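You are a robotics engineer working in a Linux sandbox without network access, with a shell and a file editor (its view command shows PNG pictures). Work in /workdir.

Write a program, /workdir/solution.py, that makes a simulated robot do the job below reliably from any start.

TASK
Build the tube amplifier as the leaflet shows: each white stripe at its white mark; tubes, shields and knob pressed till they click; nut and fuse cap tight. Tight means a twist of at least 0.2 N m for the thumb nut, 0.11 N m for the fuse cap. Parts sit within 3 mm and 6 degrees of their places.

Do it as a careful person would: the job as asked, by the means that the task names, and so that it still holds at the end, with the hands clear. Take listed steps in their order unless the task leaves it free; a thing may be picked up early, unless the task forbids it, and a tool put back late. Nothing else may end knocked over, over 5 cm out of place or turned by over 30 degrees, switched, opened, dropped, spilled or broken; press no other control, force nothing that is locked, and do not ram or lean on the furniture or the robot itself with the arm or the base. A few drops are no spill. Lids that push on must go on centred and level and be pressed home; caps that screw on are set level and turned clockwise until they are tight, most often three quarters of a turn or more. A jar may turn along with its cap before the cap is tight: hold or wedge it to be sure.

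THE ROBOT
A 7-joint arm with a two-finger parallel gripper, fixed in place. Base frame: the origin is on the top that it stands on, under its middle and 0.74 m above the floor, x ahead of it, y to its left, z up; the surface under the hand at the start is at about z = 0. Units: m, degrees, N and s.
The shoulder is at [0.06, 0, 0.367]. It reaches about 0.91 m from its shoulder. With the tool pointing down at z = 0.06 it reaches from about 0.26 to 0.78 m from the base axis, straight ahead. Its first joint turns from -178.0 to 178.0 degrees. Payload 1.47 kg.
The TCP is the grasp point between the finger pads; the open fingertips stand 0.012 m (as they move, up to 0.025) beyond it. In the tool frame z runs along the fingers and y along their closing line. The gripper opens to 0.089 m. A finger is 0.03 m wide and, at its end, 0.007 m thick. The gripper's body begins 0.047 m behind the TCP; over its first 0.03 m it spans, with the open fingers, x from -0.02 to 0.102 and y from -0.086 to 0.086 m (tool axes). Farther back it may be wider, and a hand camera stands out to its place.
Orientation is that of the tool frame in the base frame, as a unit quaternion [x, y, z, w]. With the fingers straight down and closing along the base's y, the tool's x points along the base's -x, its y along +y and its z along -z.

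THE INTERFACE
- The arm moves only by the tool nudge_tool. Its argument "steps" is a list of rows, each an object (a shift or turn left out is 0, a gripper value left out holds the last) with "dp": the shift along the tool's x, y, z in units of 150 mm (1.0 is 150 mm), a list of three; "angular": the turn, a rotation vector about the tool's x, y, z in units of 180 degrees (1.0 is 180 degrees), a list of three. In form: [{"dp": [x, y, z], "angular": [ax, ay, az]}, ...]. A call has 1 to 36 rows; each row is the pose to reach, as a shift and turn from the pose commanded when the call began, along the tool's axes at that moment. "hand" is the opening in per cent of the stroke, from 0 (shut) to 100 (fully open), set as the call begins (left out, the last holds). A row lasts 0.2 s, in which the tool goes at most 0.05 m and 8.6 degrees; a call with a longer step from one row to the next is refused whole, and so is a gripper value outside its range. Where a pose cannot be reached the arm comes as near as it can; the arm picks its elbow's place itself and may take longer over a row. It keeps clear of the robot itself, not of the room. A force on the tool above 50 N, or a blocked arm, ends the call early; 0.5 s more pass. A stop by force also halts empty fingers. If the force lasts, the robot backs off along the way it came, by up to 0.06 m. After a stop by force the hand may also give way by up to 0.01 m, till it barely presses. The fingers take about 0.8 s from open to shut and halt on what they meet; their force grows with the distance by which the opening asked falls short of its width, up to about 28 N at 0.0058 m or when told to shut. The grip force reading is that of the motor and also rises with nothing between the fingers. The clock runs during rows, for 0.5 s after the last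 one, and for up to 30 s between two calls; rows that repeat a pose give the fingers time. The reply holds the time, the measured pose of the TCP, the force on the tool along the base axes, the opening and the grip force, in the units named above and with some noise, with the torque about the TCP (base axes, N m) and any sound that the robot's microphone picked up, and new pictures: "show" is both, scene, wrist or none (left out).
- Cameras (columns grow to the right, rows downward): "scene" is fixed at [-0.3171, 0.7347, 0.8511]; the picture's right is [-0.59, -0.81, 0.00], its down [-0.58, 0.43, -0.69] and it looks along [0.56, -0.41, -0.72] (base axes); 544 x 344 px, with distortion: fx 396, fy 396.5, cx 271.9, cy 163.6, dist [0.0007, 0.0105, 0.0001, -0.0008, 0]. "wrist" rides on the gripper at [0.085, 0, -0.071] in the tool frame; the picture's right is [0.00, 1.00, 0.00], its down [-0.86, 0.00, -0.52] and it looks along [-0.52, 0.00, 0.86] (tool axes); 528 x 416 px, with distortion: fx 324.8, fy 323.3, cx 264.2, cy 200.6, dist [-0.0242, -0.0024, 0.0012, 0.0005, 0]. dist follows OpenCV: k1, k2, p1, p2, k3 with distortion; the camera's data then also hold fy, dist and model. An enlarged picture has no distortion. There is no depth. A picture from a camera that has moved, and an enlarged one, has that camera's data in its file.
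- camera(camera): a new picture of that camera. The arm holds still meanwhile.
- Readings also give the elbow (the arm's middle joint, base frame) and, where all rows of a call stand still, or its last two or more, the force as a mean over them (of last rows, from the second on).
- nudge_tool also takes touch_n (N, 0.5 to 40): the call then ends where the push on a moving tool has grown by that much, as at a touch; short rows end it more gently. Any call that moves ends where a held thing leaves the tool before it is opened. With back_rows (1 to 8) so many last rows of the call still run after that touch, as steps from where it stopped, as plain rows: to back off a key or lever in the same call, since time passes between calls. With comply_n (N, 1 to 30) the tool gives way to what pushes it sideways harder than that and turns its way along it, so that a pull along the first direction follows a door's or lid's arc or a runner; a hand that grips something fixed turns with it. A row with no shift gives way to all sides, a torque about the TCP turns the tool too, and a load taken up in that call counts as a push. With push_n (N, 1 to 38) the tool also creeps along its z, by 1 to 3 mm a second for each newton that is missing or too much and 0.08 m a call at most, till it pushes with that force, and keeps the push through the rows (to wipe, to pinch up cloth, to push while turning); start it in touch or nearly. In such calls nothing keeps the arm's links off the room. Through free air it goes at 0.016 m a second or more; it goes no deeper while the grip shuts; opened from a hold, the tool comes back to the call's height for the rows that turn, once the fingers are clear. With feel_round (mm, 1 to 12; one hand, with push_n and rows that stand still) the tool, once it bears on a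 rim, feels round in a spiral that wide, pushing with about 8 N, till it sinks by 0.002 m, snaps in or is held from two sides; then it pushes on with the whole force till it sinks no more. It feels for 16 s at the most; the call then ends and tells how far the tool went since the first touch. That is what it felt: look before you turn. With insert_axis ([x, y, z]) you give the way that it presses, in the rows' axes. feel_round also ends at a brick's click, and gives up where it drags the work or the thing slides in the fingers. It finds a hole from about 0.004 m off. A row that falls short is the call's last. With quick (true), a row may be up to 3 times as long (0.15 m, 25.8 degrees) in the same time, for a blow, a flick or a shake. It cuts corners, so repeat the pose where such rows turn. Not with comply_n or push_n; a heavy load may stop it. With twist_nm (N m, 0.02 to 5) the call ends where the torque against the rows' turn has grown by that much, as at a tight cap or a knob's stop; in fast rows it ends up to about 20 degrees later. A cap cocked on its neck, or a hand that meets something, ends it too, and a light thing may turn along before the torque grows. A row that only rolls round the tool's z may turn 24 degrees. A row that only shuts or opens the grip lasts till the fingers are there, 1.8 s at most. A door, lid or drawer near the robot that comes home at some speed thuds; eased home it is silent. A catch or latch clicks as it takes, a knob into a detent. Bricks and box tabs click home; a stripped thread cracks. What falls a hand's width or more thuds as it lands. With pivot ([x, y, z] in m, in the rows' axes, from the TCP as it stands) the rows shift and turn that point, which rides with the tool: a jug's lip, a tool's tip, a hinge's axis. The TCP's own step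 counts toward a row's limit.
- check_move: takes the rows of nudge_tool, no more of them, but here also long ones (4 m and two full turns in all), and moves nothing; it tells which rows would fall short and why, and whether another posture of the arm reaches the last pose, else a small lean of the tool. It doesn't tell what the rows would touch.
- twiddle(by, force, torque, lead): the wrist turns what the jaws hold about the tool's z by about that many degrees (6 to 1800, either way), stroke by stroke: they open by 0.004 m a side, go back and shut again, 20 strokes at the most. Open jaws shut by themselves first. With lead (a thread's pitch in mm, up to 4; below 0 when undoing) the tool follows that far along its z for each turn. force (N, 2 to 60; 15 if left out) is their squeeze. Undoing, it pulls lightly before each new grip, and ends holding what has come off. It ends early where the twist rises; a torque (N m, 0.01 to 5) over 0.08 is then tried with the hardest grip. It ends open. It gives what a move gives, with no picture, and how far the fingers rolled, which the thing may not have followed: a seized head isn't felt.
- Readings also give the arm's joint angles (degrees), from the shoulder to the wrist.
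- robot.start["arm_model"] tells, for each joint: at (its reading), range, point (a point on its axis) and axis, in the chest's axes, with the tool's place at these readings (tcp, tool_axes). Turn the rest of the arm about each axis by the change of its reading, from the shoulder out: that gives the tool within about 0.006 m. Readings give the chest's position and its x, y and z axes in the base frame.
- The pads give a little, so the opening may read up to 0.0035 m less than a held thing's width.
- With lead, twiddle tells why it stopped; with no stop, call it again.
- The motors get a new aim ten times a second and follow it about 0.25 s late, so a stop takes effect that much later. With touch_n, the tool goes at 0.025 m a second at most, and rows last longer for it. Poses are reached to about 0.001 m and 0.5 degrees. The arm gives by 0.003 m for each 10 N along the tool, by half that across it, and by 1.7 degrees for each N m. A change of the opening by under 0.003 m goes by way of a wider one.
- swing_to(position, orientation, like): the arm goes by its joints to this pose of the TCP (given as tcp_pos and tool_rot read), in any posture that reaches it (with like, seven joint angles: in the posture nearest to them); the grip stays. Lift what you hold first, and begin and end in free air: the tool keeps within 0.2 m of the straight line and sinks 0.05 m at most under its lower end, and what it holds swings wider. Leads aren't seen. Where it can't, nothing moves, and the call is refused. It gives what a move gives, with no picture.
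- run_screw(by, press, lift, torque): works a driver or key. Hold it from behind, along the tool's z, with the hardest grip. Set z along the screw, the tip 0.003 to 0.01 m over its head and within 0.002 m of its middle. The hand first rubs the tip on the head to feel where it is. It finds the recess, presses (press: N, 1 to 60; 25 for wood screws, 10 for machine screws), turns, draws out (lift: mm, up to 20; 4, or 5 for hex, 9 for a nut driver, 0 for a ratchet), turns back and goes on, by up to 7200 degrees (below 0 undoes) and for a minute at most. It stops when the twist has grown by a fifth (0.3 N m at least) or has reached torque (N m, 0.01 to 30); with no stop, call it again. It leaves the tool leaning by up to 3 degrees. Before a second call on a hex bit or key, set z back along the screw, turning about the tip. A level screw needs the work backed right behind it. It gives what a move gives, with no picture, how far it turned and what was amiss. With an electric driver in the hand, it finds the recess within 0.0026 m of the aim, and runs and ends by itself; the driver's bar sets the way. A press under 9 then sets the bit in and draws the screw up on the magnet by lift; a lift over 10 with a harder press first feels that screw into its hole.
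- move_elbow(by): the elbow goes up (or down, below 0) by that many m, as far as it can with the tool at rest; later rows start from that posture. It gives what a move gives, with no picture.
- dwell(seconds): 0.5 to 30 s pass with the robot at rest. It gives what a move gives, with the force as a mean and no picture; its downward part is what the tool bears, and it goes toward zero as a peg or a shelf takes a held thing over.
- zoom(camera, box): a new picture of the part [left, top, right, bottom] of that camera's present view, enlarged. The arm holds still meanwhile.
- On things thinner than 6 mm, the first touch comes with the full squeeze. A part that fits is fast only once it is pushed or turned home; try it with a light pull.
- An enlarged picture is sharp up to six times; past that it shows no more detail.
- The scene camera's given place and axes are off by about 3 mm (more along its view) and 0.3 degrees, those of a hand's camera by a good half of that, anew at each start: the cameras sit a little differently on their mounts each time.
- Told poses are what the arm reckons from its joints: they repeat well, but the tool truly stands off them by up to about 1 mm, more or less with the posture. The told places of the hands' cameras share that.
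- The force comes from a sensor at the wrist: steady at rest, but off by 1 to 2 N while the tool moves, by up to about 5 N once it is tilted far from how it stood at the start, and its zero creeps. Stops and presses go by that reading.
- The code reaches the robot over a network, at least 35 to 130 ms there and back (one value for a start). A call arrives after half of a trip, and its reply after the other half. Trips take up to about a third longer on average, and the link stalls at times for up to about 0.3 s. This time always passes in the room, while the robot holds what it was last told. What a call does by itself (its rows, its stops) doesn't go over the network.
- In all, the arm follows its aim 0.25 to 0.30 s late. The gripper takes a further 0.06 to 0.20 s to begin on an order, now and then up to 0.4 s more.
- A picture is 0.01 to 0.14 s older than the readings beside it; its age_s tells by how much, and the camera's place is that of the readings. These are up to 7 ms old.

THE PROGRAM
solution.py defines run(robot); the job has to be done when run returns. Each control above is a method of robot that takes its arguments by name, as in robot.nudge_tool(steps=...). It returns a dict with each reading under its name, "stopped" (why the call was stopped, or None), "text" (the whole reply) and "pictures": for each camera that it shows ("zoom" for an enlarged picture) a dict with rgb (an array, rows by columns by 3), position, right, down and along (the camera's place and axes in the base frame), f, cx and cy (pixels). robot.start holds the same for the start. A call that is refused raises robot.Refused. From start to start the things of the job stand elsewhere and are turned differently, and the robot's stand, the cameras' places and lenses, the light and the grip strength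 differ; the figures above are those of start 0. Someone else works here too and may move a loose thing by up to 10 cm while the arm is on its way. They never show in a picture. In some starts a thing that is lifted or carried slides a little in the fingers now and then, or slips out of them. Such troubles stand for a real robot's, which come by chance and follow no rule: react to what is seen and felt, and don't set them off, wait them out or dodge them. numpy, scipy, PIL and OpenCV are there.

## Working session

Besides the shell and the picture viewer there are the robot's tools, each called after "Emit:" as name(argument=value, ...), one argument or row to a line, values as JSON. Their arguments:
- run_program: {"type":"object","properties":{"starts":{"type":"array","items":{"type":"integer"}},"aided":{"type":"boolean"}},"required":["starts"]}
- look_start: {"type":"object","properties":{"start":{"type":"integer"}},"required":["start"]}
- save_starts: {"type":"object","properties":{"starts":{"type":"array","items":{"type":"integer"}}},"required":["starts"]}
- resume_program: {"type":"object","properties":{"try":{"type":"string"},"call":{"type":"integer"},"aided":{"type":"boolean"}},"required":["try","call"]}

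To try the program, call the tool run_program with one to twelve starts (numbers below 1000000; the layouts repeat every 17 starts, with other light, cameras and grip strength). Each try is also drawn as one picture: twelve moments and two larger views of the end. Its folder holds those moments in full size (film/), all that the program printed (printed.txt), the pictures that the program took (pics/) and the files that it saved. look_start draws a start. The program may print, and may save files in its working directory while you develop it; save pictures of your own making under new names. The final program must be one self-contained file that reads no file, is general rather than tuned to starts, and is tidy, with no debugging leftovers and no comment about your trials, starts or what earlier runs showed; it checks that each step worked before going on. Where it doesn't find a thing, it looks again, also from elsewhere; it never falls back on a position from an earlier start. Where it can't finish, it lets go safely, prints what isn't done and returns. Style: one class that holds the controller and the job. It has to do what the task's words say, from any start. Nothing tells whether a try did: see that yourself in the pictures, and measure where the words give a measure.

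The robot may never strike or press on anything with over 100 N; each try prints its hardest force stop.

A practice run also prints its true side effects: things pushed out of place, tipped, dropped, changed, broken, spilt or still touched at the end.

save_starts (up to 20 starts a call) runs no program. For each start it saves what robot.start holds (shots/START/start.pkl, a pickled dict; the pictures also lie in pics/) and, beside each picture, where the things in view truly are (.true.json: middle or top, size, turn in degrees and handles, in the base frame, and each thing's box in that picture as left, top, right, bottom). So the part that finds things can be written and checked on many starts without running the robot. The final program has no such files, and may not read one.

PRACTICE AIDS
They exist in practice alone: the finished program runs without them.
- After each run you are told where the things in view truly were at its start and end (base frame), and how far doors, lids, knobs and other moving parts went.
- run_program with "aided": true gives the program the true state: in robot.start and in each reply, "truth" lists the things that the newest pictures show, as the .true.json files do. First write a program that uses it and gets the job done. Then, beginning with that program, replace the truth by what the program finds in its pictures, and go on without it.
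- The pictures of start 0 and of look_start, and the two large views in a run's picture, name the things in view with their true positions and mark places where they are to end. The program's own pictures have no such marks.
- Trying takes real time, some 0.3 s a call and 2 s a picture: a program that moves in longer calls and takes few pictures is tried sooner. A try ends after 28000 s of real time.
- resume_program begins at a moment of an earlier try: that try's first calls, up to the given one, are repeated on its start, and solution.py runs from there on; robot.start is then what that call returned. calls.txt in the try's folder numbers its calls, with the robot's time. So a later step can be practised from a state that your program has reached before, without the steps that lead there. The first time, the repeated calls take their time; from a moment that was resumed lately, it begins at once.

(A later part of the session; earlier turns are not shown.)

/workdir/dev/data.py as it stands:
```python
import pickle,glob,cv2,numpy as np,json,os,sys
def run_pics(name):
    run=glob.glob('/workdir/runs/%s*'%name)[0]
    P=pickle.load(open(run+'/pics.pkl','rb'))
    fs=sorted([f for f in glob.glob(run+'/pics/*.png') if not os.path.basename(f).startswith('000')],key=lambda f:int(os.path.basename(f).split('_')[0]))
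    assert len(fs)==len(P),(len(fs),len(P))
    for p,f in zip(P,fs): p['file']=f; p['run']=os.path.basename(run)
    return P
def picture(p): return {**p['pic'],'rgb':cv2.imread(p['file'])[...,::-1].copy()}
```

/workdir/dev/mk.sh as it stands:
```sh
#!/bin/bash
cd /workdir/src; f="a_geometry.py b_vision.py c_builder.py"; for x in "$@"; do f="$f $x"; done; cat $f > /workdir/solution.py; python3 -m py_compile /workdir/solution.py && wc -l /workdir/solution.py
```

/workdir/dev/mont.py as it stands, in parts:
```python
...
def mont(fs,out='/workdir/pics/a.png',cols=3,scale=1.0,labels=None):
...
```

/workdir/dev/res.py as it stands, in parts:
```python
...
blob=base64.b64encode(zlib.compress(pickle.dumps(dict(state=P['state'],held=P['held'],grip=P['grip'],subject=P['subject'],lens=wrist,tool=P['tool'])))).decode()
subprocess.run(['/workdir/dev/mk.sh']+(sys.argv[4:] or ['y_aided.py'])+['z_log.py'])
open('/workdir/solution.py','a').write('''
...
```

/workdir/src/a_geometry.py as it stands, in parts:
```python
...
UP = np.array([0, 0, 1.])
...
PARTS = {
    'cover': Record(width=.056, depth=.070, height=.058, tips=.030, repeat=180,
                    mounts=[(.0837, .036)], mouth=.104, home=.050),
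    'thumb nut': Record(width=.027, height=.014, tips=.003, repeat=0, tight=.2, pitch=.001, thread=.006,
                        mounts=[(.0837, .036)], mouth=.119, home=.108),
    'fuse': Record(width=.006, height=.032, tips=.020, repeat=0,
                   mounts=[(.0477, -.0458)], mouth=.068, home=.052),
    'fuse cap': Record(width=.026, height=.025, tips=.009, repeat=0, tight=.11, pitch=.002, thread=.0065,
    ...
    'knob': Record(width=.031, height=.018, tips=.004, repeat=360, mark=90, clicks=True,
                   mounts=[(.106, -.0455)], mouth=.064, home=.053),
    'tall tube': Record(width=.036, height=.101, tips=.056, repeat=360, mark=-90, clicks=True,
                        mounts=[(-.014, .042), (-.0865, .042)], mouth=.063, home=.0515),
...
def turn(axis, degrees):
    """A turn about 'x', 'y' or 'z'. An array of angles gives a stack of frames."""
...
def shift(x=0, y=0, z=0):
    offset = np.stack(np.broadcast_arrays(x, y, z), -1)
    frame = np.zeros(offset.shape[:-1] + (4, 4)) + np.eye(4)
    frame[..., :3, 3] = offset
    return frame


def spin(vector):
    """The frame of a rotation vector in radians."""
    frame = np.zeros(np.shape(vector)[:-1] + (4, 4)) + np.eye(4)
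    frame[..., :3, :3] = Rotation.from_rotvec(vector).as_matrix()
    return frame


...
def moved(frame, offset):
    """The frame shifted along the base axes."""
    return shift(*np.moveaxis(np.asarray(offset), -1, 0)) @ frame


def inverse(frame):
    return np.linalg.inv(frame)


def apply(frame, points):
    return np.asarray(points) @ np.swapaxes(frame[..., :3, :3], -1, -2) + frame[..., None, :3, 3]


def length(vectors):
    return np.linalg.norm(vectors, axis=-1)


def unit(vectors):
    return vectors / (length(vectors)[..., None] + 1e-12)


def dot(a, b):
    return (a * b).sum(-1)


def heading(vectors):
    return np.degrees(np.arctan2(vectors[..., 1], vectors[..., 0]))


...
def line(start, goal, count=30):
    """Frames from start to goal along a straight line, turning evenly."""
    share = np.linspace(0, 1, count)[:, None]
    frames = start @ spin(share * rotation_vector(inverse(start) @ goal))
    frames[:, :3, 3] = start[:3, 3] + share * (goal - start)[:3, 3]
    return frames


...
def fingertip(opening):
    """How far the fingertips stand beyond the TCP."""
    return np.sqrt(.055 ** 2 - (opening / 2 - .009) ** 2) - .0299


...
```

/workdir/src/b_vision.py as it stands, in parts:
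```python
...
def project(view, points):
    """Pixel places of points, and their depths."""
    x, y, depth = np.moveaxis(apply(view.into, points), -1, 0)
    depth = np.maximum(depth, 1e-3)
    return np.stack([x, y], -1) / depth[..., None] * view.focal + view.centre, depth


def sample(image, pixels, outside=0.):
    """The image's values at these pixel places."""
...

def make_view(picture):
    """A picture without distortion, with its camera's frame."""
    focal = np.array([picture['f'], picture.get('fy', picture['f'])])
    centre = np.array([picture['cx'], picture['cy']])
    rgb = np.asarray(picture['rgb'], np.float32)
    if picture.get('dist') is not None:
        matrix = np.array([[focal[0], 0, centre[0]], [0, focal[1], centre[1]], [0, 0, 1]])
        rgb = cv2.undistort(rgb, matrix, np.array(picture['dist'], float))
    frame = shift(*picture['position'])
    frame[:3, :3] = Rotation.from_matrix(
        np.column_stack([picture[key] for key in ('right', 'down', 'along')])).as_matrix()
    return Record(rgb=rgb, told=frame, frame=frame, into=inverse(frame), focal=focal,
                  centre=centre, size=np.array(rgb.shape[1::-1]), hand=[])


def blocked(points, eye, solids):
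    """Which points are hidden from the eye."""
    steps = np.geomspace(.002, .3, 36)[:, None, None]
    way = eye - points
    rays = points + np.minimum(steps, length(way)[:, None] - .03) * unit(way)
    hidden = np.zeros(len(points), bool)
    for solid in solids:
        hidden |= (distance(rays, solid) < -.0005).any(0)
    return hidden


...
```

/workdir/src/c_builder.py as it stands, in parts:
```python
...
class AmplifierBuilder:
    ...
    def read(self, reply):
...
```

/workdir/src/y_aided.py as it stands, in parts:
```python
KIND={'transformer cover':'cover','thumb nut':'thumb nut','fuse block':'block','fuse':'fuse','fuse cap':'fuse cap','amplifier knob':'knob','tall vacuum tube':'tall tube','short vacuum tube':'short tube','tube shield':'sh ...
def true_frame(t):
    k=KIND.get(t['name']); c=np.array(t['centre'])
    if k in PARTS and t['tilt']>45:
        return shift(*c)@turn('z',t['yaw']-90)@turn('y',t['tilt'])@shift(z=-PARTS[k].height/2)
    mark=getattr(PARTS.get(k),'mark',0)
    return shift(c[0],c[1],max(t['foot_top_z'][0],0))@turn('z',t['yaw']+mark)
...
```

View /workdir/pics/a.png

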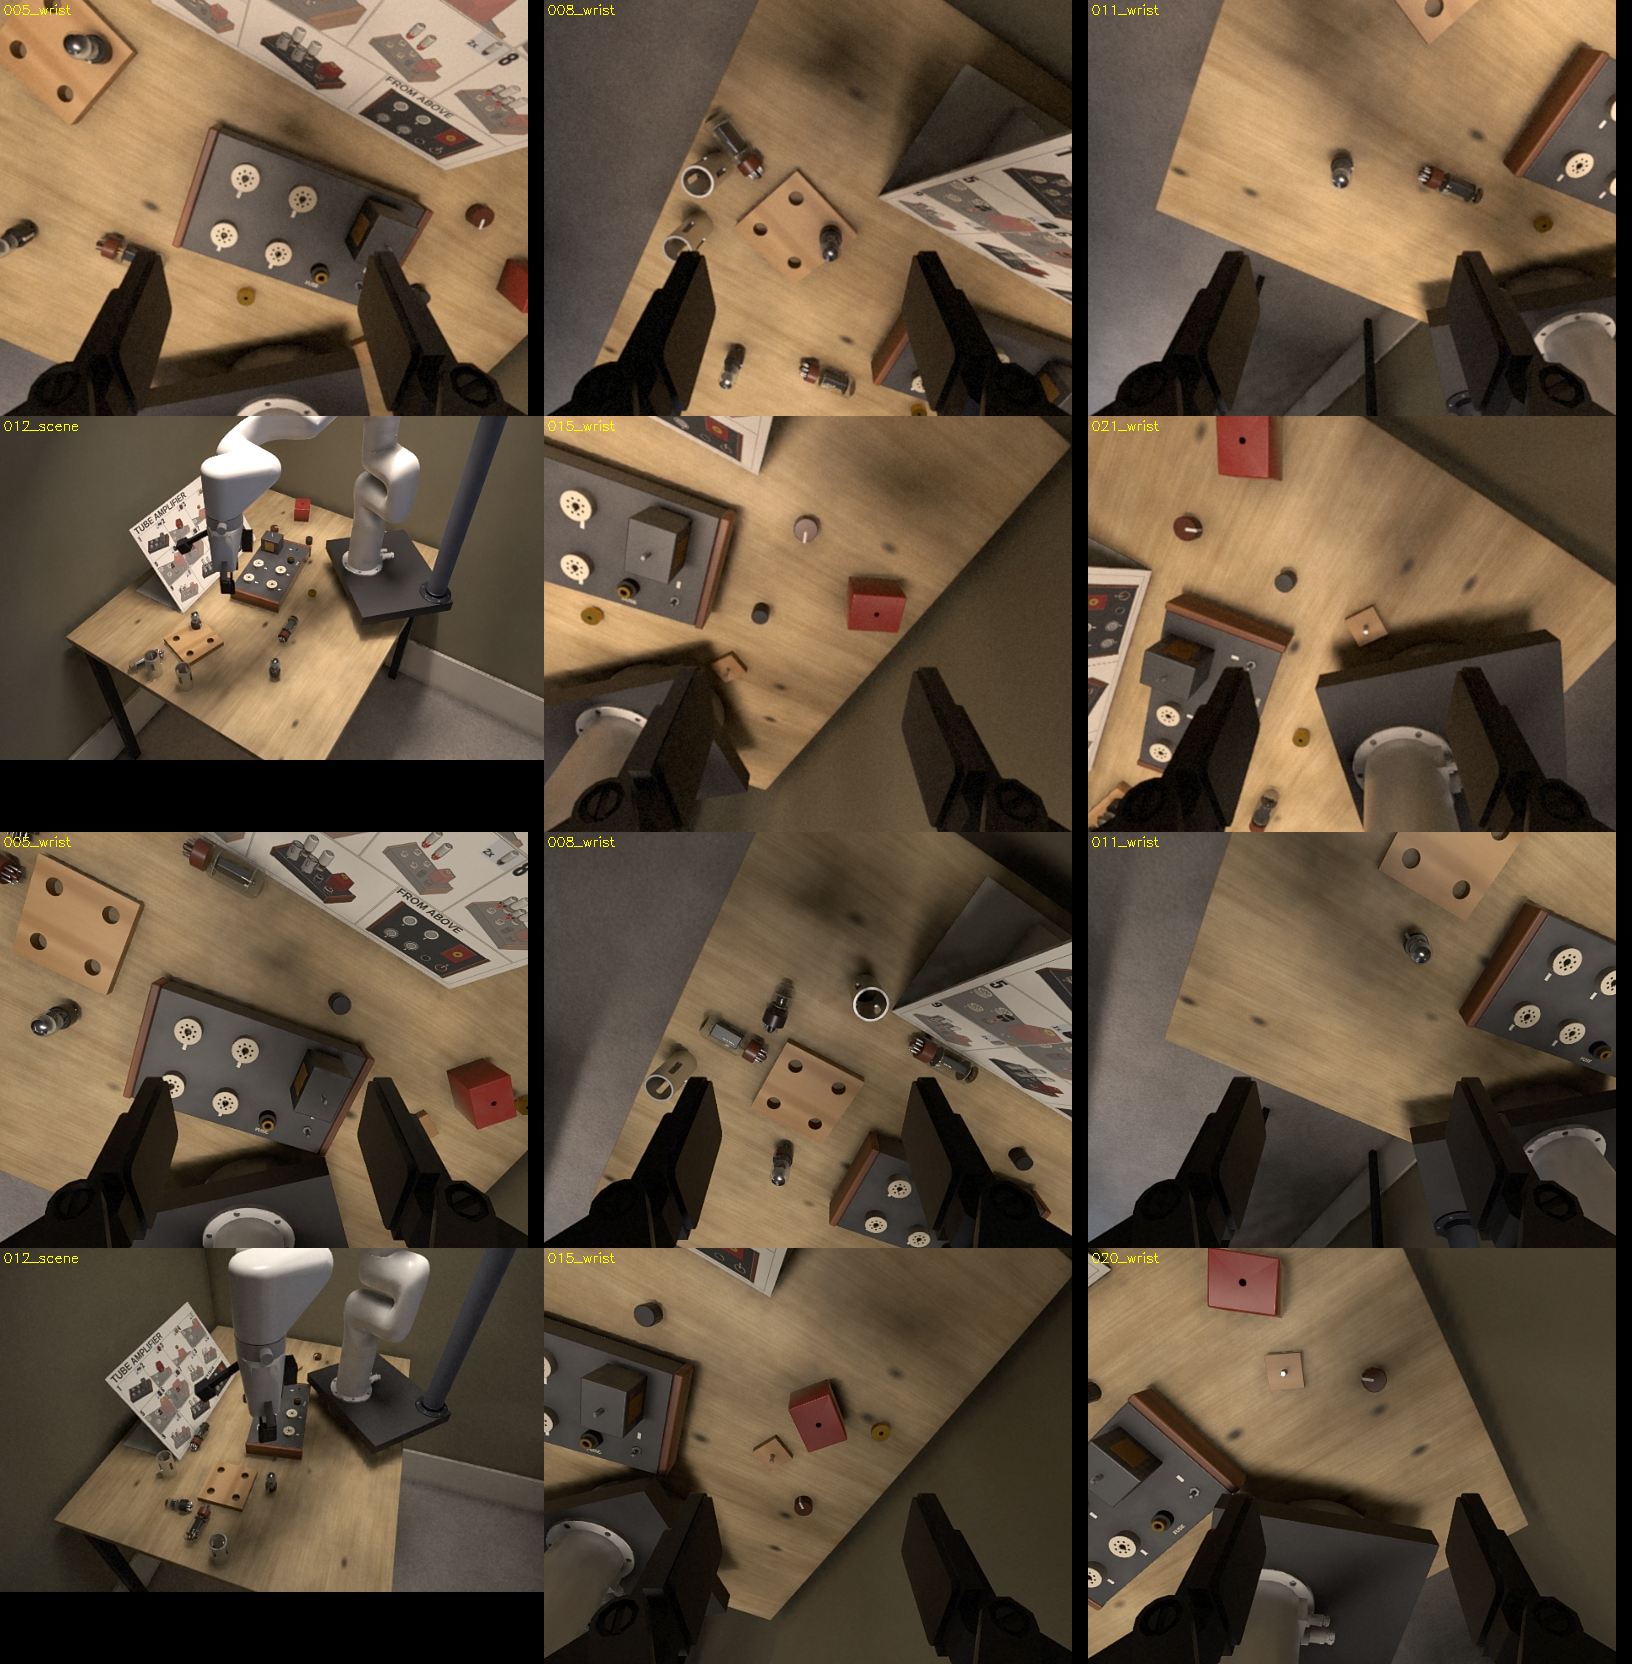

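```bash
cd /workdir; dev/mk.sh y_aided.py; cat >> dev/data.py <<'E'
def allpics(pattern='016_*'):
    return [p for r in sorted(glob.glob('/workdir/runs/'+pattern)) if os.path.exists(r+'/pics.pkl') for p in run_pics(os.path.basename(r))]
E
cat > dev/v1.py <<'E'
import sys; sys.path[:0]=['/workdir','/workdir/dev']
from data import *; import mont; from solution import *
P=allpics(); out=[];lab=[]; seen={}
for p in P:
    if 'dist' in p['pic'] or p['held']: continue
    for t in p['truth']:
        k=KIND.get(t['name'])
        if k==p['subject'] and 45<t['tilt']<135 and seen.get((k,p['run']),0)<1:
            v=make_view(picture(p)); F=true_frame(t); c=np.array(t['centre'])
            px,d=project(v,[c])
            if not(150<px[0,0]<380 and 120<px[0,1]<300): continue
            seen[k,p['run']]=seen.get((k,p['run']),0)+1
            z=F[:3,2]; x=unit(np.cross(z,v.frame[:3,3]-c))
            a,b=np.meshgrid(np.arange(-10,112,.2)/1000,np.arange(-25,25,.2)/1000)
            im=sample(v.rgb,project(v,F[:3,3]+a[...,None]*z+b[...,None]*x)[0]); im=(255*(im/im.max())**.6).astype(np.uint8)[...,::-1].copy()
            for m in range(0,110,10): cv2.line(im,(50+5*m,235),(50+5*m,250),(0,255,0),1); cv2.putText(im,str(m),(52+5*m,248),0,.35,(0,255,0))
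            for m in range(-20,21,5): cv2.line(im,(0,125+5*m),(12,125+5*m),(0,255,0),1)
            out.append(im); lab.append('%s %s %d ang %.0f'%(k,p['run'][4:],p['n'],np.degrees(np.arccos(unit(v.frame[:3,3]-c)@z))))
mont.mont(out,cols=3,labels=lab)
E
python3 dev/v1.py
```

```text
1075 /workdir/solution.py
```

View /workdir/pics/a.png

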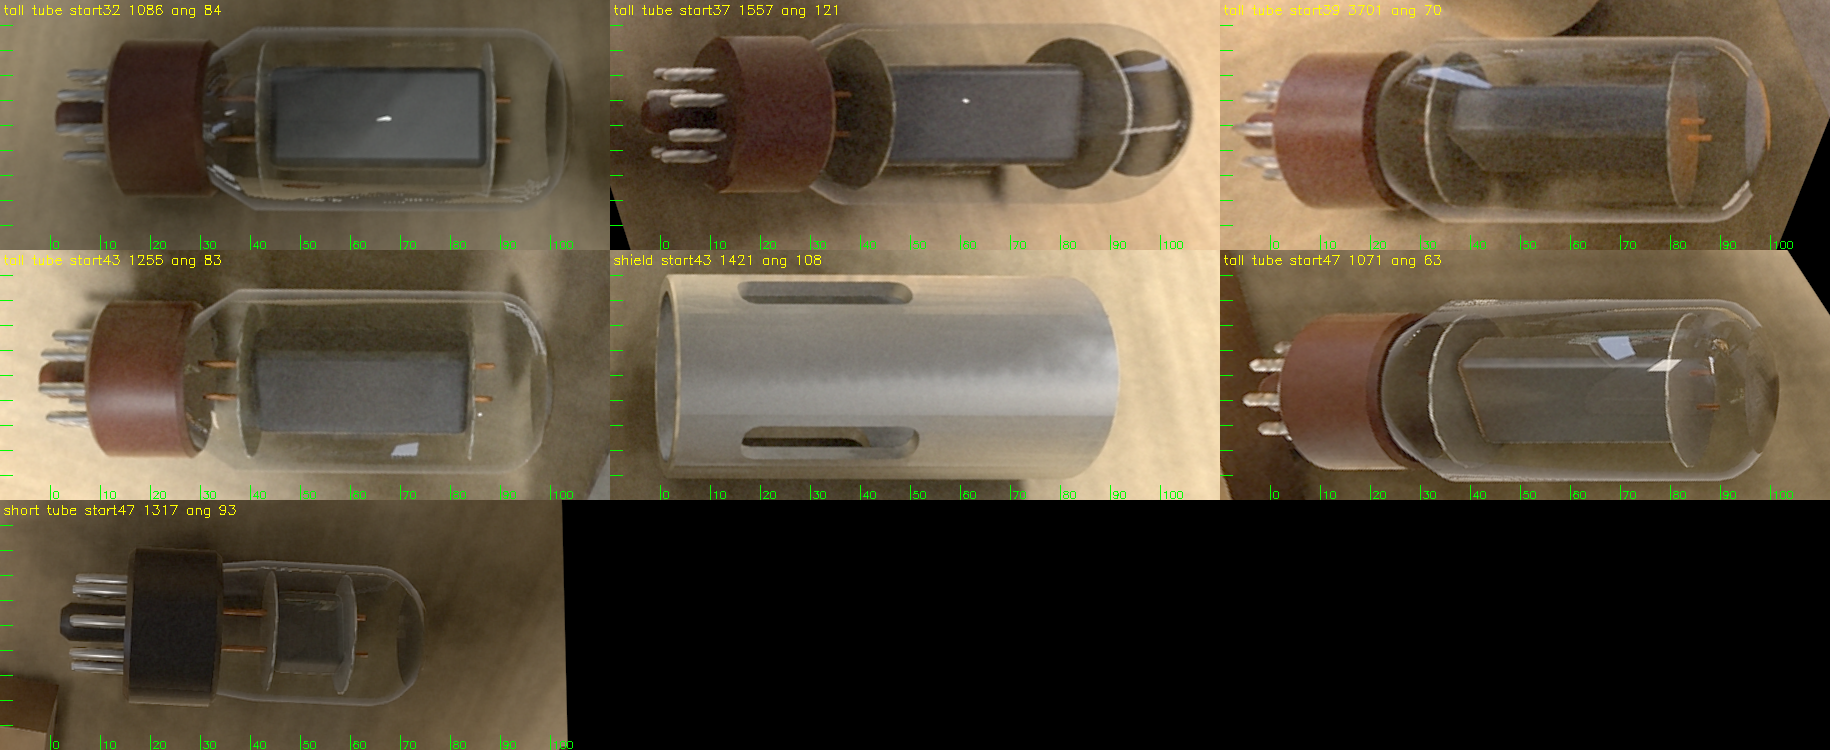

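```bash
cd /workdir; cat > dev/v2.py <<'E'
import sys; sys.path[:0]=['/workdir','/workdir/dev']
from data import *; import mont; from solution import *
import collections
P=allpics(); st=collections.defaultdict(list)
def tone(rgb):
    l=np.log(cv2.GaussianBlur(rgb,(0,0),1)+6); return np.dstack([l[...,1],l[...,0]-l[...,1],l[...,2]-l[...,1]])
pts={'cover':[('top',.015,.058),('side',.028,.03)],'thumb nut':[('top',.008,.014),('side',.0135,.007)],'fuse cap':[('top',.005,.025),('side',.013,.01)],'knob':[('top',.008,.018),('side',.0155,.007)],
'tall tube':[('dome',.004,.1),('side',.01525,.022),('mica',.012,.086)],'short tube':[('dome',.003,.072),('side',.01525,.022),('mica',.01,.058)],'shield':[('rim',.0187,.078),('side',.0195,.02)],'block':[('top',.014,.014)],'holder':[('top',.015,.018)],'fuse':[('top',0,.032)]}
wood={}
for p in P:
    if p['camera']!='wrist' or p['held']: continue
    if 'dist' in p['pic'] and 'survey' not in p['who']: continue
    v=make_view(picture(p)); T=tone(v.rgb)
    if p['run'] not in wood:
        S=pickle.loads(p['state']); g=apply(S['table'],[[x,y,0] for x in np.arange(-.45,.45,.01) for y in np.arange(-.2,.2,.01)])
        c=sample(T,project(v,g)[0],np.nan); c=c[np.isfinite(c[:,0])]; c=c[c[:,2]<np.percentile(c[:,2],50)]; wood[p['run']]=np.median(c,0); print(p['run'],wood[p['run']])
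    T=T-wood[p['run']]
    if 'survey' in p['who']:
        S=pickle.loads(p['state']); g=apply(S['table'],np.random.uniform(-1,1,(300,3))*[.45,.38,0]); c=sample(T,project(v,g)[0],np.nan); c=c[np.isfinite(c[:,0])]; st['wood'].extend(c[c[:,2]<.15])
    for t in p['truth']:
        k=KIND.get(t['name'])
        if k not in pts or (k!=p['subject'] and 'survey' not in p['who']): continue
        F=true_frame(t); e=apply(inverse(F),[v.frame[:3,3]])[0]
        if k!='cover': F=F@turn('z',heading(e))
        for n,r,z in pts[k]:
            if n!='side' and t['tilt']>20: continue
            if n=='side' and (np.hypot(*e[:2])<.35*length(e) or (k=='cover' and e[0]<.08)): continue
            px=project(v,apply(F,[[r,0,z]]))[0]
            if 'dist' in p['pic'] and px[0,1]>240: continue
            c=sample(T,px,np.nan)[0]
            if np.isfinite(c[0]): st[k,n].append(c)
np.set_printoptions(precision=2,suppress=True)
for k,c in st.items(): print(k,len(c),*['%s %s'%(n,x) for n,x in zip('Lab',np.percentile(c,[5,25,50,75,95],axis=0).T)])
E
python3 dev/v2.py
```

```text
016_start32 [ 4.7169495   0.15527984 -0.3432676 ]
016_start37 [ 4.713847    0.26172146 -0.38580883]
016_start38 [ 4.624823    0.24436274 -0.40595362]
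016_start39 [ 4.8258057   0.28778887 -0.44343507]
016_start43 [ 4.841465    0.16349536 -0.3170592 ]
016_start47 [ 4.6425467   0.22719112 -0.38434947]
wood 3197 L [-1.88 -0.73 -0.15  0.05  0.21] a [-0.04 -0.02 -0.01  0.01  0.08] b [-0.07 -0.01  0.01  0.04  0.1 ]
('fuse', 'top') 24 L [-0.68 -0.27 -0.07 -0.02  0.33] a [-0.17 -0.15 -0.04  0.04  0.08] b [-0.05  0.04  0.15  0.3   0.33]
('short tube', 'dome') 64 L [-1.49 -1.33 -1.11 -0.35  0.4 ] a [-0.19 -0.17 -0.16 -0.15 -0.09] b [0.19 0.31 0.33 0.35 0.39]
('short tube', 'side') 68 L [-2.41 -2.25 -2.05 -1.67 -1.1 ] a [-0.07  0.    0.03  0.08  0.2 ] b [-0.14 -0.01  0.05  0.12  0.23]
('short tube', 'mica') 64 L [-1.07 -0.92 -0.78 -0.62 -0.32] a [-0.15 -0.14 -0.13 -0.11 -0.05] b [0.06 0.17 0.2  0.22 0.24]
('thumb nut', 'top') 41 L [-1.36 -1.05 -0.62 -0.2   0.44] a [0.03 0.1  0.11 0.15 0.18] b [-1.13 -0.92 -0.82 -0.78 -0.67]
('thumb nut', 'side') 40 L [-2.55 -2.22 -1.49 -0.98 -0.58] a [0.12 0.2  0.29 0.78 1.09] b [-0.99 -0.77 -0.48 -0.15  0.14]
('fuse cap', 'top') 90 L [-2.33 -2.23 -2.11 -1.09 -0.75] a [-0.17 -0.15 -0.13 -0.11 -0.06] b [0.17 0.22 0.27 0.3  0.32]
('fuse cap', 'side') 86 L [-2.57 -2.3  -2.19 -2.09 -1.69] a [-0.15 -0.03  0.02  0.05  0.09] b [-0.13 -0.02  0.02  0.16  0.34]
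('block', 'top') 12 L [-0.3  -0.2  -0.1  -0.04  0.09] a [0.03 0.04 0.09 0.1  0.11] b [-0.06 -0.04  0.    0.08  0.09]
('tall tube', 'side') 121 L [-2.16 -1.93 -1.56 -1.09 -0.47] a [-0.18 -0.04  0.29  0.4   0.5 ] b [-0.19 -0.07  0.07  0.21  0.35]
('shield', 'rim') 38 L [-1.09 -0.83 -0.54 -0.11  0.06] a [-0.16 -0.14 -0.11 -0.06 -0.  ] b [0.   0.17 0.24 0.27 0.33]
('shield', 'side') 43 L [-1.2  -1.11 -0.82 -0.47 -0.14] a [-0.03 -0.02  0.    0.02  0.08] b [-0.2  -0.07 -0.03  0.02  0.04]
('holder', 'top') 12 L [-0.34 -0.1   0.07  0.14  0.22] a [-0.04  0.03  0.05  0.06  0.06] b [-0.03 -0.01  0.02  0.05  0.19]
('cover', 'top') 24 L [-2.08 -1.74 -1.13 -0.85 -0.2 ] a [0.24 0.52 0.66 0.76 0.82] b [0.06 0.17 0.21 0.25 0.28]
('cover', 'side') 5 L [-1.46 -1.45 -1.14 -0.98 -0.91] a [0.2  0.28 0.41 0.42 0.6 ] b [-0.1  -0.06 -0.03 -0.03 -0.02]
('knob', 'top') 144 L [-2.06 -1.86 -1.41 -1.02  0.14] a [-0.16  0.08  0.27  0.36  0.42] b [-0.01  0.05  0.12  0.21  0.28]
('knob', 'side') 141 L [-2.32 -1.98 -1.53 -1.23 -0.78] a [-0.04  0.14  0.2   0.25  0.34] b [-0.19 -0.12 -0.07  0.    0.15]
('tall tube', 'dome') 47 L [-1.47 -1.37 -1.25 -1.05  0.01] a [-0.22 -0.18 -0.16 -0.13 -0.07] b [0.2  0.26 0.34 0.36 0.43]
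('tall tube', 'mica') 47 L [-1.22 -1.04 -0.96 -0.8  -0.39] a [-0.16 -0.15 -0.14 -0.12 -0.1 ] b [0.14 0.18 0.21 0.23 0.25]
```

```bash
cd /workdir; python3 - <<'E'
s=open('src/a_geometry.py').read()
s=s.replace("(.0837, .036)","(.082, .036)").replace("(.0477, -.0458)","(.0463, -.0458)").replace("(.106, -.0455)","(.1045, -.0455)").replace("-.014, ","-.0155, ").replace("-.0865, ","-.088, ")
s=s.replace("width=.036, height=.101","width=.035, height=.101")
open('src/a_geometry.py','w').write(s)
s=open('src/c_builder.py').read()
s=s.replace("(.0837, .036)","(.082, .036)")
open('src/c_builder.py','w').write(s)
s=open('src/b_vision.py').read()
a=s.index("def make_view"); b=s.index("def blocked")
s=s[:a]+'''def make_view(picture, correction=np.eye(4)):
    """A picture without distortion, with its camera's frame."""
    focal = np.array([picture['f'], picture.get('fy', picture['f'])])
    centre = np.array([picture['cx'], picture['cy']])
    rgb = np.asarray(picture['rgb'], np.float32)
    seen = np.ones(rgb.shape[:2], np.float32)
    if picture.get('dist') is not None:
        matrix = np.array([[focal[0], 0, centre[0]], [0, focal[1], centre[1]], [0, 0, 1]])
        rgb, seen = (cv2.undistort(image, matrix, np.array(picture['dist'], float))
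                     for image in (rgb, seen))
    frame = shift(*picture['position'])
    frame[:3, :3] = Rotation.from_matrix(
        np.column_stack([picture[key] for key in ('right', 'down', 'along')])).as_matrix()
    frame = frame @ correction
    red, green, blue = np.moveaxis(np.log(blur(rgb, .6) + 8), -1, 0)
    inside = cv2.erode(np.uint8(seen > .99), np.ones((5, 5)), borderValue=0)
    return Record(rgb=rgb, tone=np.dstack([red - green, blue - green, green]), frame=frame,
                  into=inverse(frame), focal=focal, centre=centre, size=np.array(seen.shape[::-1]),
                  limit=np.float32(9 * inside), wood=np.zeros(2), layers={})


def blur(image, sigma):
    return cv2.GaussianBlur(image, (0, 0), sigma)


def mask_hand(view, tool, opening):
    """Mark the part of the view that the fingers hide."""
    tip = fingertip(opening)
    for side in (-1, 1):
        for sections in (((0, .008), (.022, .012), (.058, .03)), ((.045, .045), (.075, .045))):
            corners = [(x, side * (opening / 2 + y), tip - back) for back, thick in sections
                       for x in (-.015, .016) for y in (0, thick)]
            outline = cv2.convexHull(np.int32(project(view, apply(tool, corners))[0]))
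            cv2.fillConvexPoly(view.limit, outline, 0)
    view.limit = cv2.erode(view.limit, np.ones((5, 5)))


def mask_solids(view, solids):
    """Note how far the camera sees at each pixel before a solid is in the way."""
    columns, rows = np.meshgrid(*(np.arange(1.5, size, 4) for size in view.size))
    rays = np.dstack([(np.dstack([columns, rows]) - view.centre) / view.focal, 1 + 0 * rows])
    nearest = np.full(rows.shape, 9.)
    for solid in solids:
        local = solid.into @ view.frame
        half, ways = solid.half + [solid.corner, solid.corner, 0], rays @ local[:3, :3].T + 1e-9
        walls = [(side * half - local[:3, 3]) / ways for side in (-1, 1)]
        enter, leave = np.minimum(*walls).max(-1), np.maximum(*walls).min(-1)
        nearest = np.minimum(nearest, np.where((0 < enter) & (enter < leave), enter + .004, 9))
    view.limit = np.minimum(view.limit, cv2.resize(np.float32(nearest), view.limit.shape[::-1],
                                                   interpolation=cv2.INTER_NEAREST))


def layers(view, grain):
    """The view's edges, as doubled directions, and its colours, at a grain given in pixels."""
    grain = 2 ** (max(round(2 * np.log2(grain)), -1) / 2)
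    if grain not in view.layers:
        sigma = max(.7, grain / 2)
        tone = blur(view.tone, sigma)
        across, down = (cv2.Sobel(tone, -1, *order) * np.float32([2.5, 2, 1]) * sigma ** .5 / 8
                        for order in ((1, 0), (0, 1)))
        xx, yy, xy = dot(across, across), dot(down, down), dot(across, down)
        contrast = blur(xx + yy, 2 * sigma) + .035 ** 2
        edges = blur(np.dstack([xx - yy, 2 * xy]) / contrast[..., None], .8 * grain)
        view.layers[grain] = [np.float32(np.dstack([image, view.limit]))
                              for image in (edges, tone[..., :2] - view.wood)]
    return view.layers[grain]


# Shapes are given in millimetres. An edge sample is a row of: place, the stretch of edge that it
# stands for, and the normals of the two faces that meet there. A paint sample is a row of: place,
# normal, and how the colour differs from the table's wood (log of red and of blue over green).
GREY, BRASS, RED, BROWN, BEECH, CREAM = (
    (-.14, .27), (.11, -.7), (.55, .17), (.28, .1), (.08, 0), (-.07, .16))


def edge(start, end, first=UP, second=UP, weight=1., count=6):
    stretch = (np.array(end) - start) / count
    return [[*(start + (k + .5) * stretch), *(weight * stretch), *first, *second]
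            for k in range(count)]


def ring(radius, z, first=UP, second=None, weight=1., at=(0, 0), count=16):
    """A circle where a flat face meets the round side, or else the second face."""
    return [[*(radius * out + [*at, z]), *(weight * 2 * np.pi * radius / count * along), *first,
             *(out if second is None else second)]
            for out, along, _ in turn('z', np.arange(count) * 360 / count)[:, :3, :3].swapaxes(1, 2)]


def flanks(radius, low, high, weight=1.):
    """The outline of a round side, for an eye toward x."""
    return [row for y in (-radius, radius) for row in edge(
        (.09 * radius, y, low), (.09 * radius, y, high), (1, 0, 0), (1, 0, 0), weight, 5)]


def drum(radius, low, high, weight=1.):
    return (ring(radius, low, -UP, weight=weight) + flanks(radius, low, high, weight)
            + ring(radius, high, weight=weight))


def cuboid(size_x, size_y, low, high, at=(0, 0), weight=1.):
    half, rows = np.array([size_x, size_y, 0]) / 2, []
    for out, along, _ in turn('z', np.arange(0, 360, 90))[:, :3, :3].swapaxes(1, 2):
        first, last = ((out + side * along) * half + [*at, 0] for side in (-1, 1))
        rows += edge(first + high * UP, last + high * UP, out, UP, weight)
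        rows += edge(first + low * UP, last + low * UP, out, -UP, weight / 2, 3)
        rows += edge(last + low * UP, last + high * UP, out, along, weight, 3)
    return rows


def top_paint(colour, radius, z, at=(0, 0), count=4, face=UP):
    return [[*(radius * out + [*at, z]), *face, *colour]
            for out in turn('z', 45 + np.arange(count) * 360 / count)[:, :3, 0]]


def side_paint(colour, radius, *heights):
    return [[*(radius * out + z * UP), *(out - .4 * np.array([1, 0, 0])), *colour]
            for z in heights for out in turn('z', [-35, 35])[:, :3, 0]]


def shape(edges, paint, key, is_round=True):
    """`key` is the height of a spot on the axis near which the thing always shows edges."""
    edges, paint = np.array(edges, float), np.array(paint, float)
    edges[:, :6] /= 1000
    paint[:, :3] /= 1000
    return Record(edges=edges, paint=paint, key=key / 1000, is_round=is_round,
                  total=length(edges[:, 3:6]).sum())


def tube(glass, micas, getter, top, base):
    edges = (drum(15.25, 13, 31) + flanks(glass, 39, getter - 6, .4) + flanks(9.5, 2, 13, .4)
             + ring(glass - 5, getter, UP, -UP, 1.5))
    for z in micas:
        edges += ring(glass - 2.4, z, UP, -UP, .7)
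    paint = top_paint(GREY, 4, top - 1) + side_paint(GREY, 4, *np.linspace(*micas, 4)[1:3])
    return shape(edges, paint + (side_paint(base, 15.25, 17, 24) if base else []), 31)


SOCKETS = 1000 * np.array(PARTS['tall tube'].mounts + PARTS['short tube'].mounts)
HOLES = [(x, y) for x in (-35, 35) for y in (-35, 35)]
SHAPES = {
    'cover': shape(cuboid(56, 70, 0, 58) + ring(4, 58, UP, UP, 2),
                   top_paint(RED, 24, 58, count=8), 58, False),
    'thumb nut': shape(drum(13.3, 0, 14) + ring(3.2, 14, UP, UP, count=8),
                       top_paint(BRASS, 8, 14) + top_paint(BRASS, 8, 0, face=-UP), 14),
    'fuse': shape(drum(3, 0, 32), top_paint(GREY, 0, 32, count=1), 30),
    'fuse cap': shape(drum(12.8, 0, 25), top_paint(GREY, 7, 25), 25),
    'knob': shape(drum(15.3, 0, 18), top_paint(BROWN, 9, 18) + side_paint(BROWN, 15, 8), 18),
    'tall tube': tube(17.5, (42, 86), 96, 101, BROWN),
    'short tube': tube(14, (42, 58), 68.5, 73, None),
    'shield': shape(ring(19.5, 78) + ring(17, 78, UP, UP) + flanks(19.5, 0, 78, .5)
                    + ring(19.5, 0, -UP, weight=.5), top_paint(GREY, 18.3, 78, count=8), 78),
    'block': shape(cuboid(44, 44, 0, 14), top_paint(BEECH, 20, 14, count=8), 14, False),
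    'holder': shape(cuboid(124, 124, 0, 18) + [row for hole in HOLES
                                               for row in ring(9.8, 18, UP, UP, 1.5, hole, 8)],
                    top_paint(BEECH, 22, 18, count=8) + top_paint(BEECH, 72, 18), 18, False),
    'chassis': shape([row for at in SOCKETS for row in ring(17, 63, UP, UP, 2, at)]
                     + ring(7, 68, UP, UP, 2, (46.3, -45.8)) + cuboid(48, 63, 50, 104, (82, 36), .3)
                     + edge((-135, -82, 50), (135, -82, 50), weight=.5),
                     [row for at in SOCKETS for row in top_paint(CREAM, 13, 63, at)], 63, False),
}


def match(form, frames, views, grain):
    """How well the views show the shape at each of these frames: by its edges, by its colours."""
    if frames[..., 0, 0].size > 4000:
        chunks = np.array_split(frames.reshape(-1, 4, 4), frames[..., 0, 0].size // 3000 + 1)
        scores = np.hstack([match(form, chunk, views, grain) for chunk in chunks])
        return scores.reshape((2,) + frames.shape[:-2])
    stack, sums = frames.reshape(-1, 4, 4), np.zeros((4, frames[..., 0, 0].size))
    for view in views:
        pixels, depths = project(view, stack[:, :3, 3] + form.key * stack[:, :3, 2])
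        near = (np.abs(pixels - view.size / 2) < view.size / 2
                + .04 * view.focal / np.maximum(depths, .1)[:, None]).all(-1) & (depths > .04)
        if not near.any():
            continue
        poses = stack[near]
        eyes = dot(poses[:, :3, :3].swapaxes(1, 2), (view.frame - poses)[:, None, :3, 3])
        if form.is_round:
            poses = poses @ turn('z', heading(eyes))
            eyes = np.c_[length(eyes[:, :2]), 0 * eyes[:, 1], eyes[:, 2]]
        lens = np.c_[np.diag(view.focal), view.centre]
        lens = np.float32(np.vstack([lens, UP]) @ (view.into @ poses)[:, :3]).swapaxes(0, 1)
        maps = layers(view, grain * view.focal[0] / np.median(depths[near]))

        def facing(places, normals):
            return np.float32(eyes) @ np.float32(normals.T) > dot(places, normals)

        def look(image, places):
            x, y, depth = lens @ np.float32(np.c_[places, np.ones(len(places))].T)
            depth = np.maximum(depth, .01)
            x, y = x / depth, y / depth
            first, second, limit = cv2.split(cv2.remap(image, x, y, cv2.INTER_LINEAR))
            return x, y, first, second, depth < limit

        places, stretches, *normals = np.split(form.edges, 4, 1)
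        x, y, even, odd, seen = look(maps[0], places)
        dx, dy, dz = lens[..., :3] @ np.float32(stretches.T / view.focal[0])
        dx, dy = dx - x * dz, dy - y * dz
        size = np.sqrt(dx * dx + dy * dy) + 1e-9
        seen &= facing(places, normals[0]) | facing(places, normals[1])
        sums[0, near] += (seen * (even * (dy * dy - dx * dx) - 2 * odd * dx * dy) / size).sum(1)
        sums[1, near] += (seen * size).sum(1)
        places, normals, colours = np.split(form.paint, [3, 6], 1)
        *_, red, blue, seen = look(maps[1], places)
        seen &= facing(places, normals)
        a, b = np.float32(colours.T / dot(colours, colours))
        alike = np.clip(1.5 * (red * a + blue * b), -.5, 1) - np.abs(red * b - blue * a).clip(.3, 1.3)
        sums[2, near] += (seen * (alike + .3)).sum(1)
        sums[3, near] += seen.sum(1)
    scores = sums[::2] / (sums[1::2] + [[.15 * form.total], [.2 * len(form.paint)]])
    return scores.reshape((2,) + frames.shape[:-2])


def refine(form, frames, views, freedom, grains, axes=None):
    """Fit a stack of frames to the views. Returns the frames and their scores.

    `freedom` holds the first steps along and about x, y and z, in the base's or in other `axes`.
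    """
    random, axes = np.random.default_rng(0), np.eye(3) if axes is None else axes[:3, :3]
    pivots = shift(*(frames[:, :3, 3] + form.key * frames[:, :3, 2]).T)[:, None]
    steps = np.diag(np.r_[freedom[:3], np.radians(freedom[3:])])
    mean, spread = np.zeros((len(frames), 1, 6)), np.array([steps] * len(frames))
    count = 25 * np.count_nonzero(freedom)
    weights = np.log(count // 5 + .5) - np.log(np.arange(1, count // 5 + 1))
    weights = (weights / weights.sum())[:, None]

    def placed(changes):
        turns = spin((changes[..., 3:] @ axes.T).reshape(-1, 3)).reshape(changes.shape[:2] + (4, 4))
        return moved(pivots @ turns @ inverse(pivots) @ frames[:, None], changes[..., :3] @ axes.T)

    for grain in np.repeat(grains, 3):
        trials = random.normal(size=(count, spread.shape[1])) @ spread
        edges, colours = match(form, placed(mean + trials), views, grain)
        order = np.argsort(-edges - .1 * colours, 1)[:, :len(weights), None]
        best = np.take_along_axis(trials, order, 1)
        mean = mean + (weights * best).sum(1, keepdims=True)
        spread = np.concatenate([.9 * np.sqrt(weights) * best, .4 * spread], 1)
    frames = placed(mean)[:, 0]
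    return frames, match(form, frames, views, .001)


'''+s[b:]
open('src/b_vision.py','w').write(s)
E
cat >> dev/data.py <<'E'
def overlay(S,view,form,frame,gam=.6,im=None,col=(0,255,0)):
    if im is None:
        im=(255*(view.rgb/np.percentile(view.rgb,99.5)).clip(0,1)**gam).astype(np.uint8)[...,::-1].copy()
        im[view.limit<.01]//=2; im[...,0][view.limit<.01]+=60
    if form is None: return im
    e=S.apply(S.inverse(frame),[view.frame[:3,3]])[0]
    if form.is_round: frame=frame@S.turn('z',S.heading(e)); e=S.apply(S.inverse(frame),[view.frame[:3,3]])[0]
    p,t,n1,n2=np.split(form.edges,4,1); ok=(S.dot(e-p,n1)>0)|(S.dot(e-p,n2)>0); t=S.unit(t)*.0008
    a=S.project(view,S.apply(frame,p-t))[0]; b=S.project(view,S.apply(frame,p+t))[0]
    for u,v in zip(a[ok],b[ok]):
        if np.abs(u).max()<5000: cv2.line(im,tuple(np.int32(u*16)),tuple(np.int32(v*16)),col,1,cv2.LINE_AA,4)
    return im
_wood={}
def view_of(S,p,P):
    if p['run'] not in _wood:
        q=[x for x in P if x['run']==p['run'] and x['camera']=='wrist'][0]; v=S.make_view(picture(q)); st=pickle.loads(q['state'])
        g=S.apply(st['table'],[[x,y,0] for x in np.arange(-.45,.45,.01) for y in np.arange(-.2,.2,.01)])
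        c=S.sample(v.tone,S.project(v,g)[0],np.nan); c=c[np.isfinite(c[:,0])]; c=c[c[:,1]<np.percentile(c[:,1],50)]; _wood[p['run']]=np.median(c,0)[:2]
    v=S.make_view(picture(p)); v.wood=_wood[p['run']]
    if p['camera']=='wrist': S.mask_hand(v,p['tool'],p['opening'])
    return v
E
dev/mk.sh y_aided.py; cat > dev/v3.py <<'E'
import sys; sys.path[:0]=['/workdir','/workdir/dev']
from data import *; import mont; from solution import *; import solution as S, time
P=allpics(); out=[];lab=[]; seen={}
for p in P:
    if 'dist' in p['pic'] or p['held'] or not p['who'].endswith('inspect'): continue
    k=p['subject']; eye=np.array(p['pic']['position'])
    c=[t for t in p['truth'] if KIND.get(t['name'])==k]
    if not c: continue
    v=None
    t=min(c,key=lambda t:np.hypot(*(np.array(t['centre'])-eye)[:2]))
    key=(k,t['tilt']>45)
    if key not in [('cover',False),('thumb nut',False),('fuse',False),('fuse cap',False),('knob',False),('tall tube',False),('tall tube',True),('short tube',False),('short tube',True),('shield',False)] or seen.get(key,[]).count(p['run']) or len(seen.get(key,[]))>=2: continue
    seen.setdefault(key,[]).append(p['run'])
    v=view_of(S,p,P); F=true_frame(t); t0=time.time()
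    G,sc=refine(SHAPES[k],F[None],[v],[.003,.003,0,0,0,3*(k=='cover' or key[1])],(.002,.001,.0005,.0003))
    out.append((key,overlay(S,v,SHAPES[k],G[0]),'%s %s %.2f %.2f %.1fs'%(k,np.round(1000*(G[0]-F)[:2,3],1),*sc[:,0],time.time()-t0)))
out.sort(key=lambda o:o[0])
mont.mont([o[1] for o in out],cols=5,labels=[o[2] for o in out],scale=.75)
E
python3 dev/v3.py
```

```text
1301 /workdir/solution.py
```

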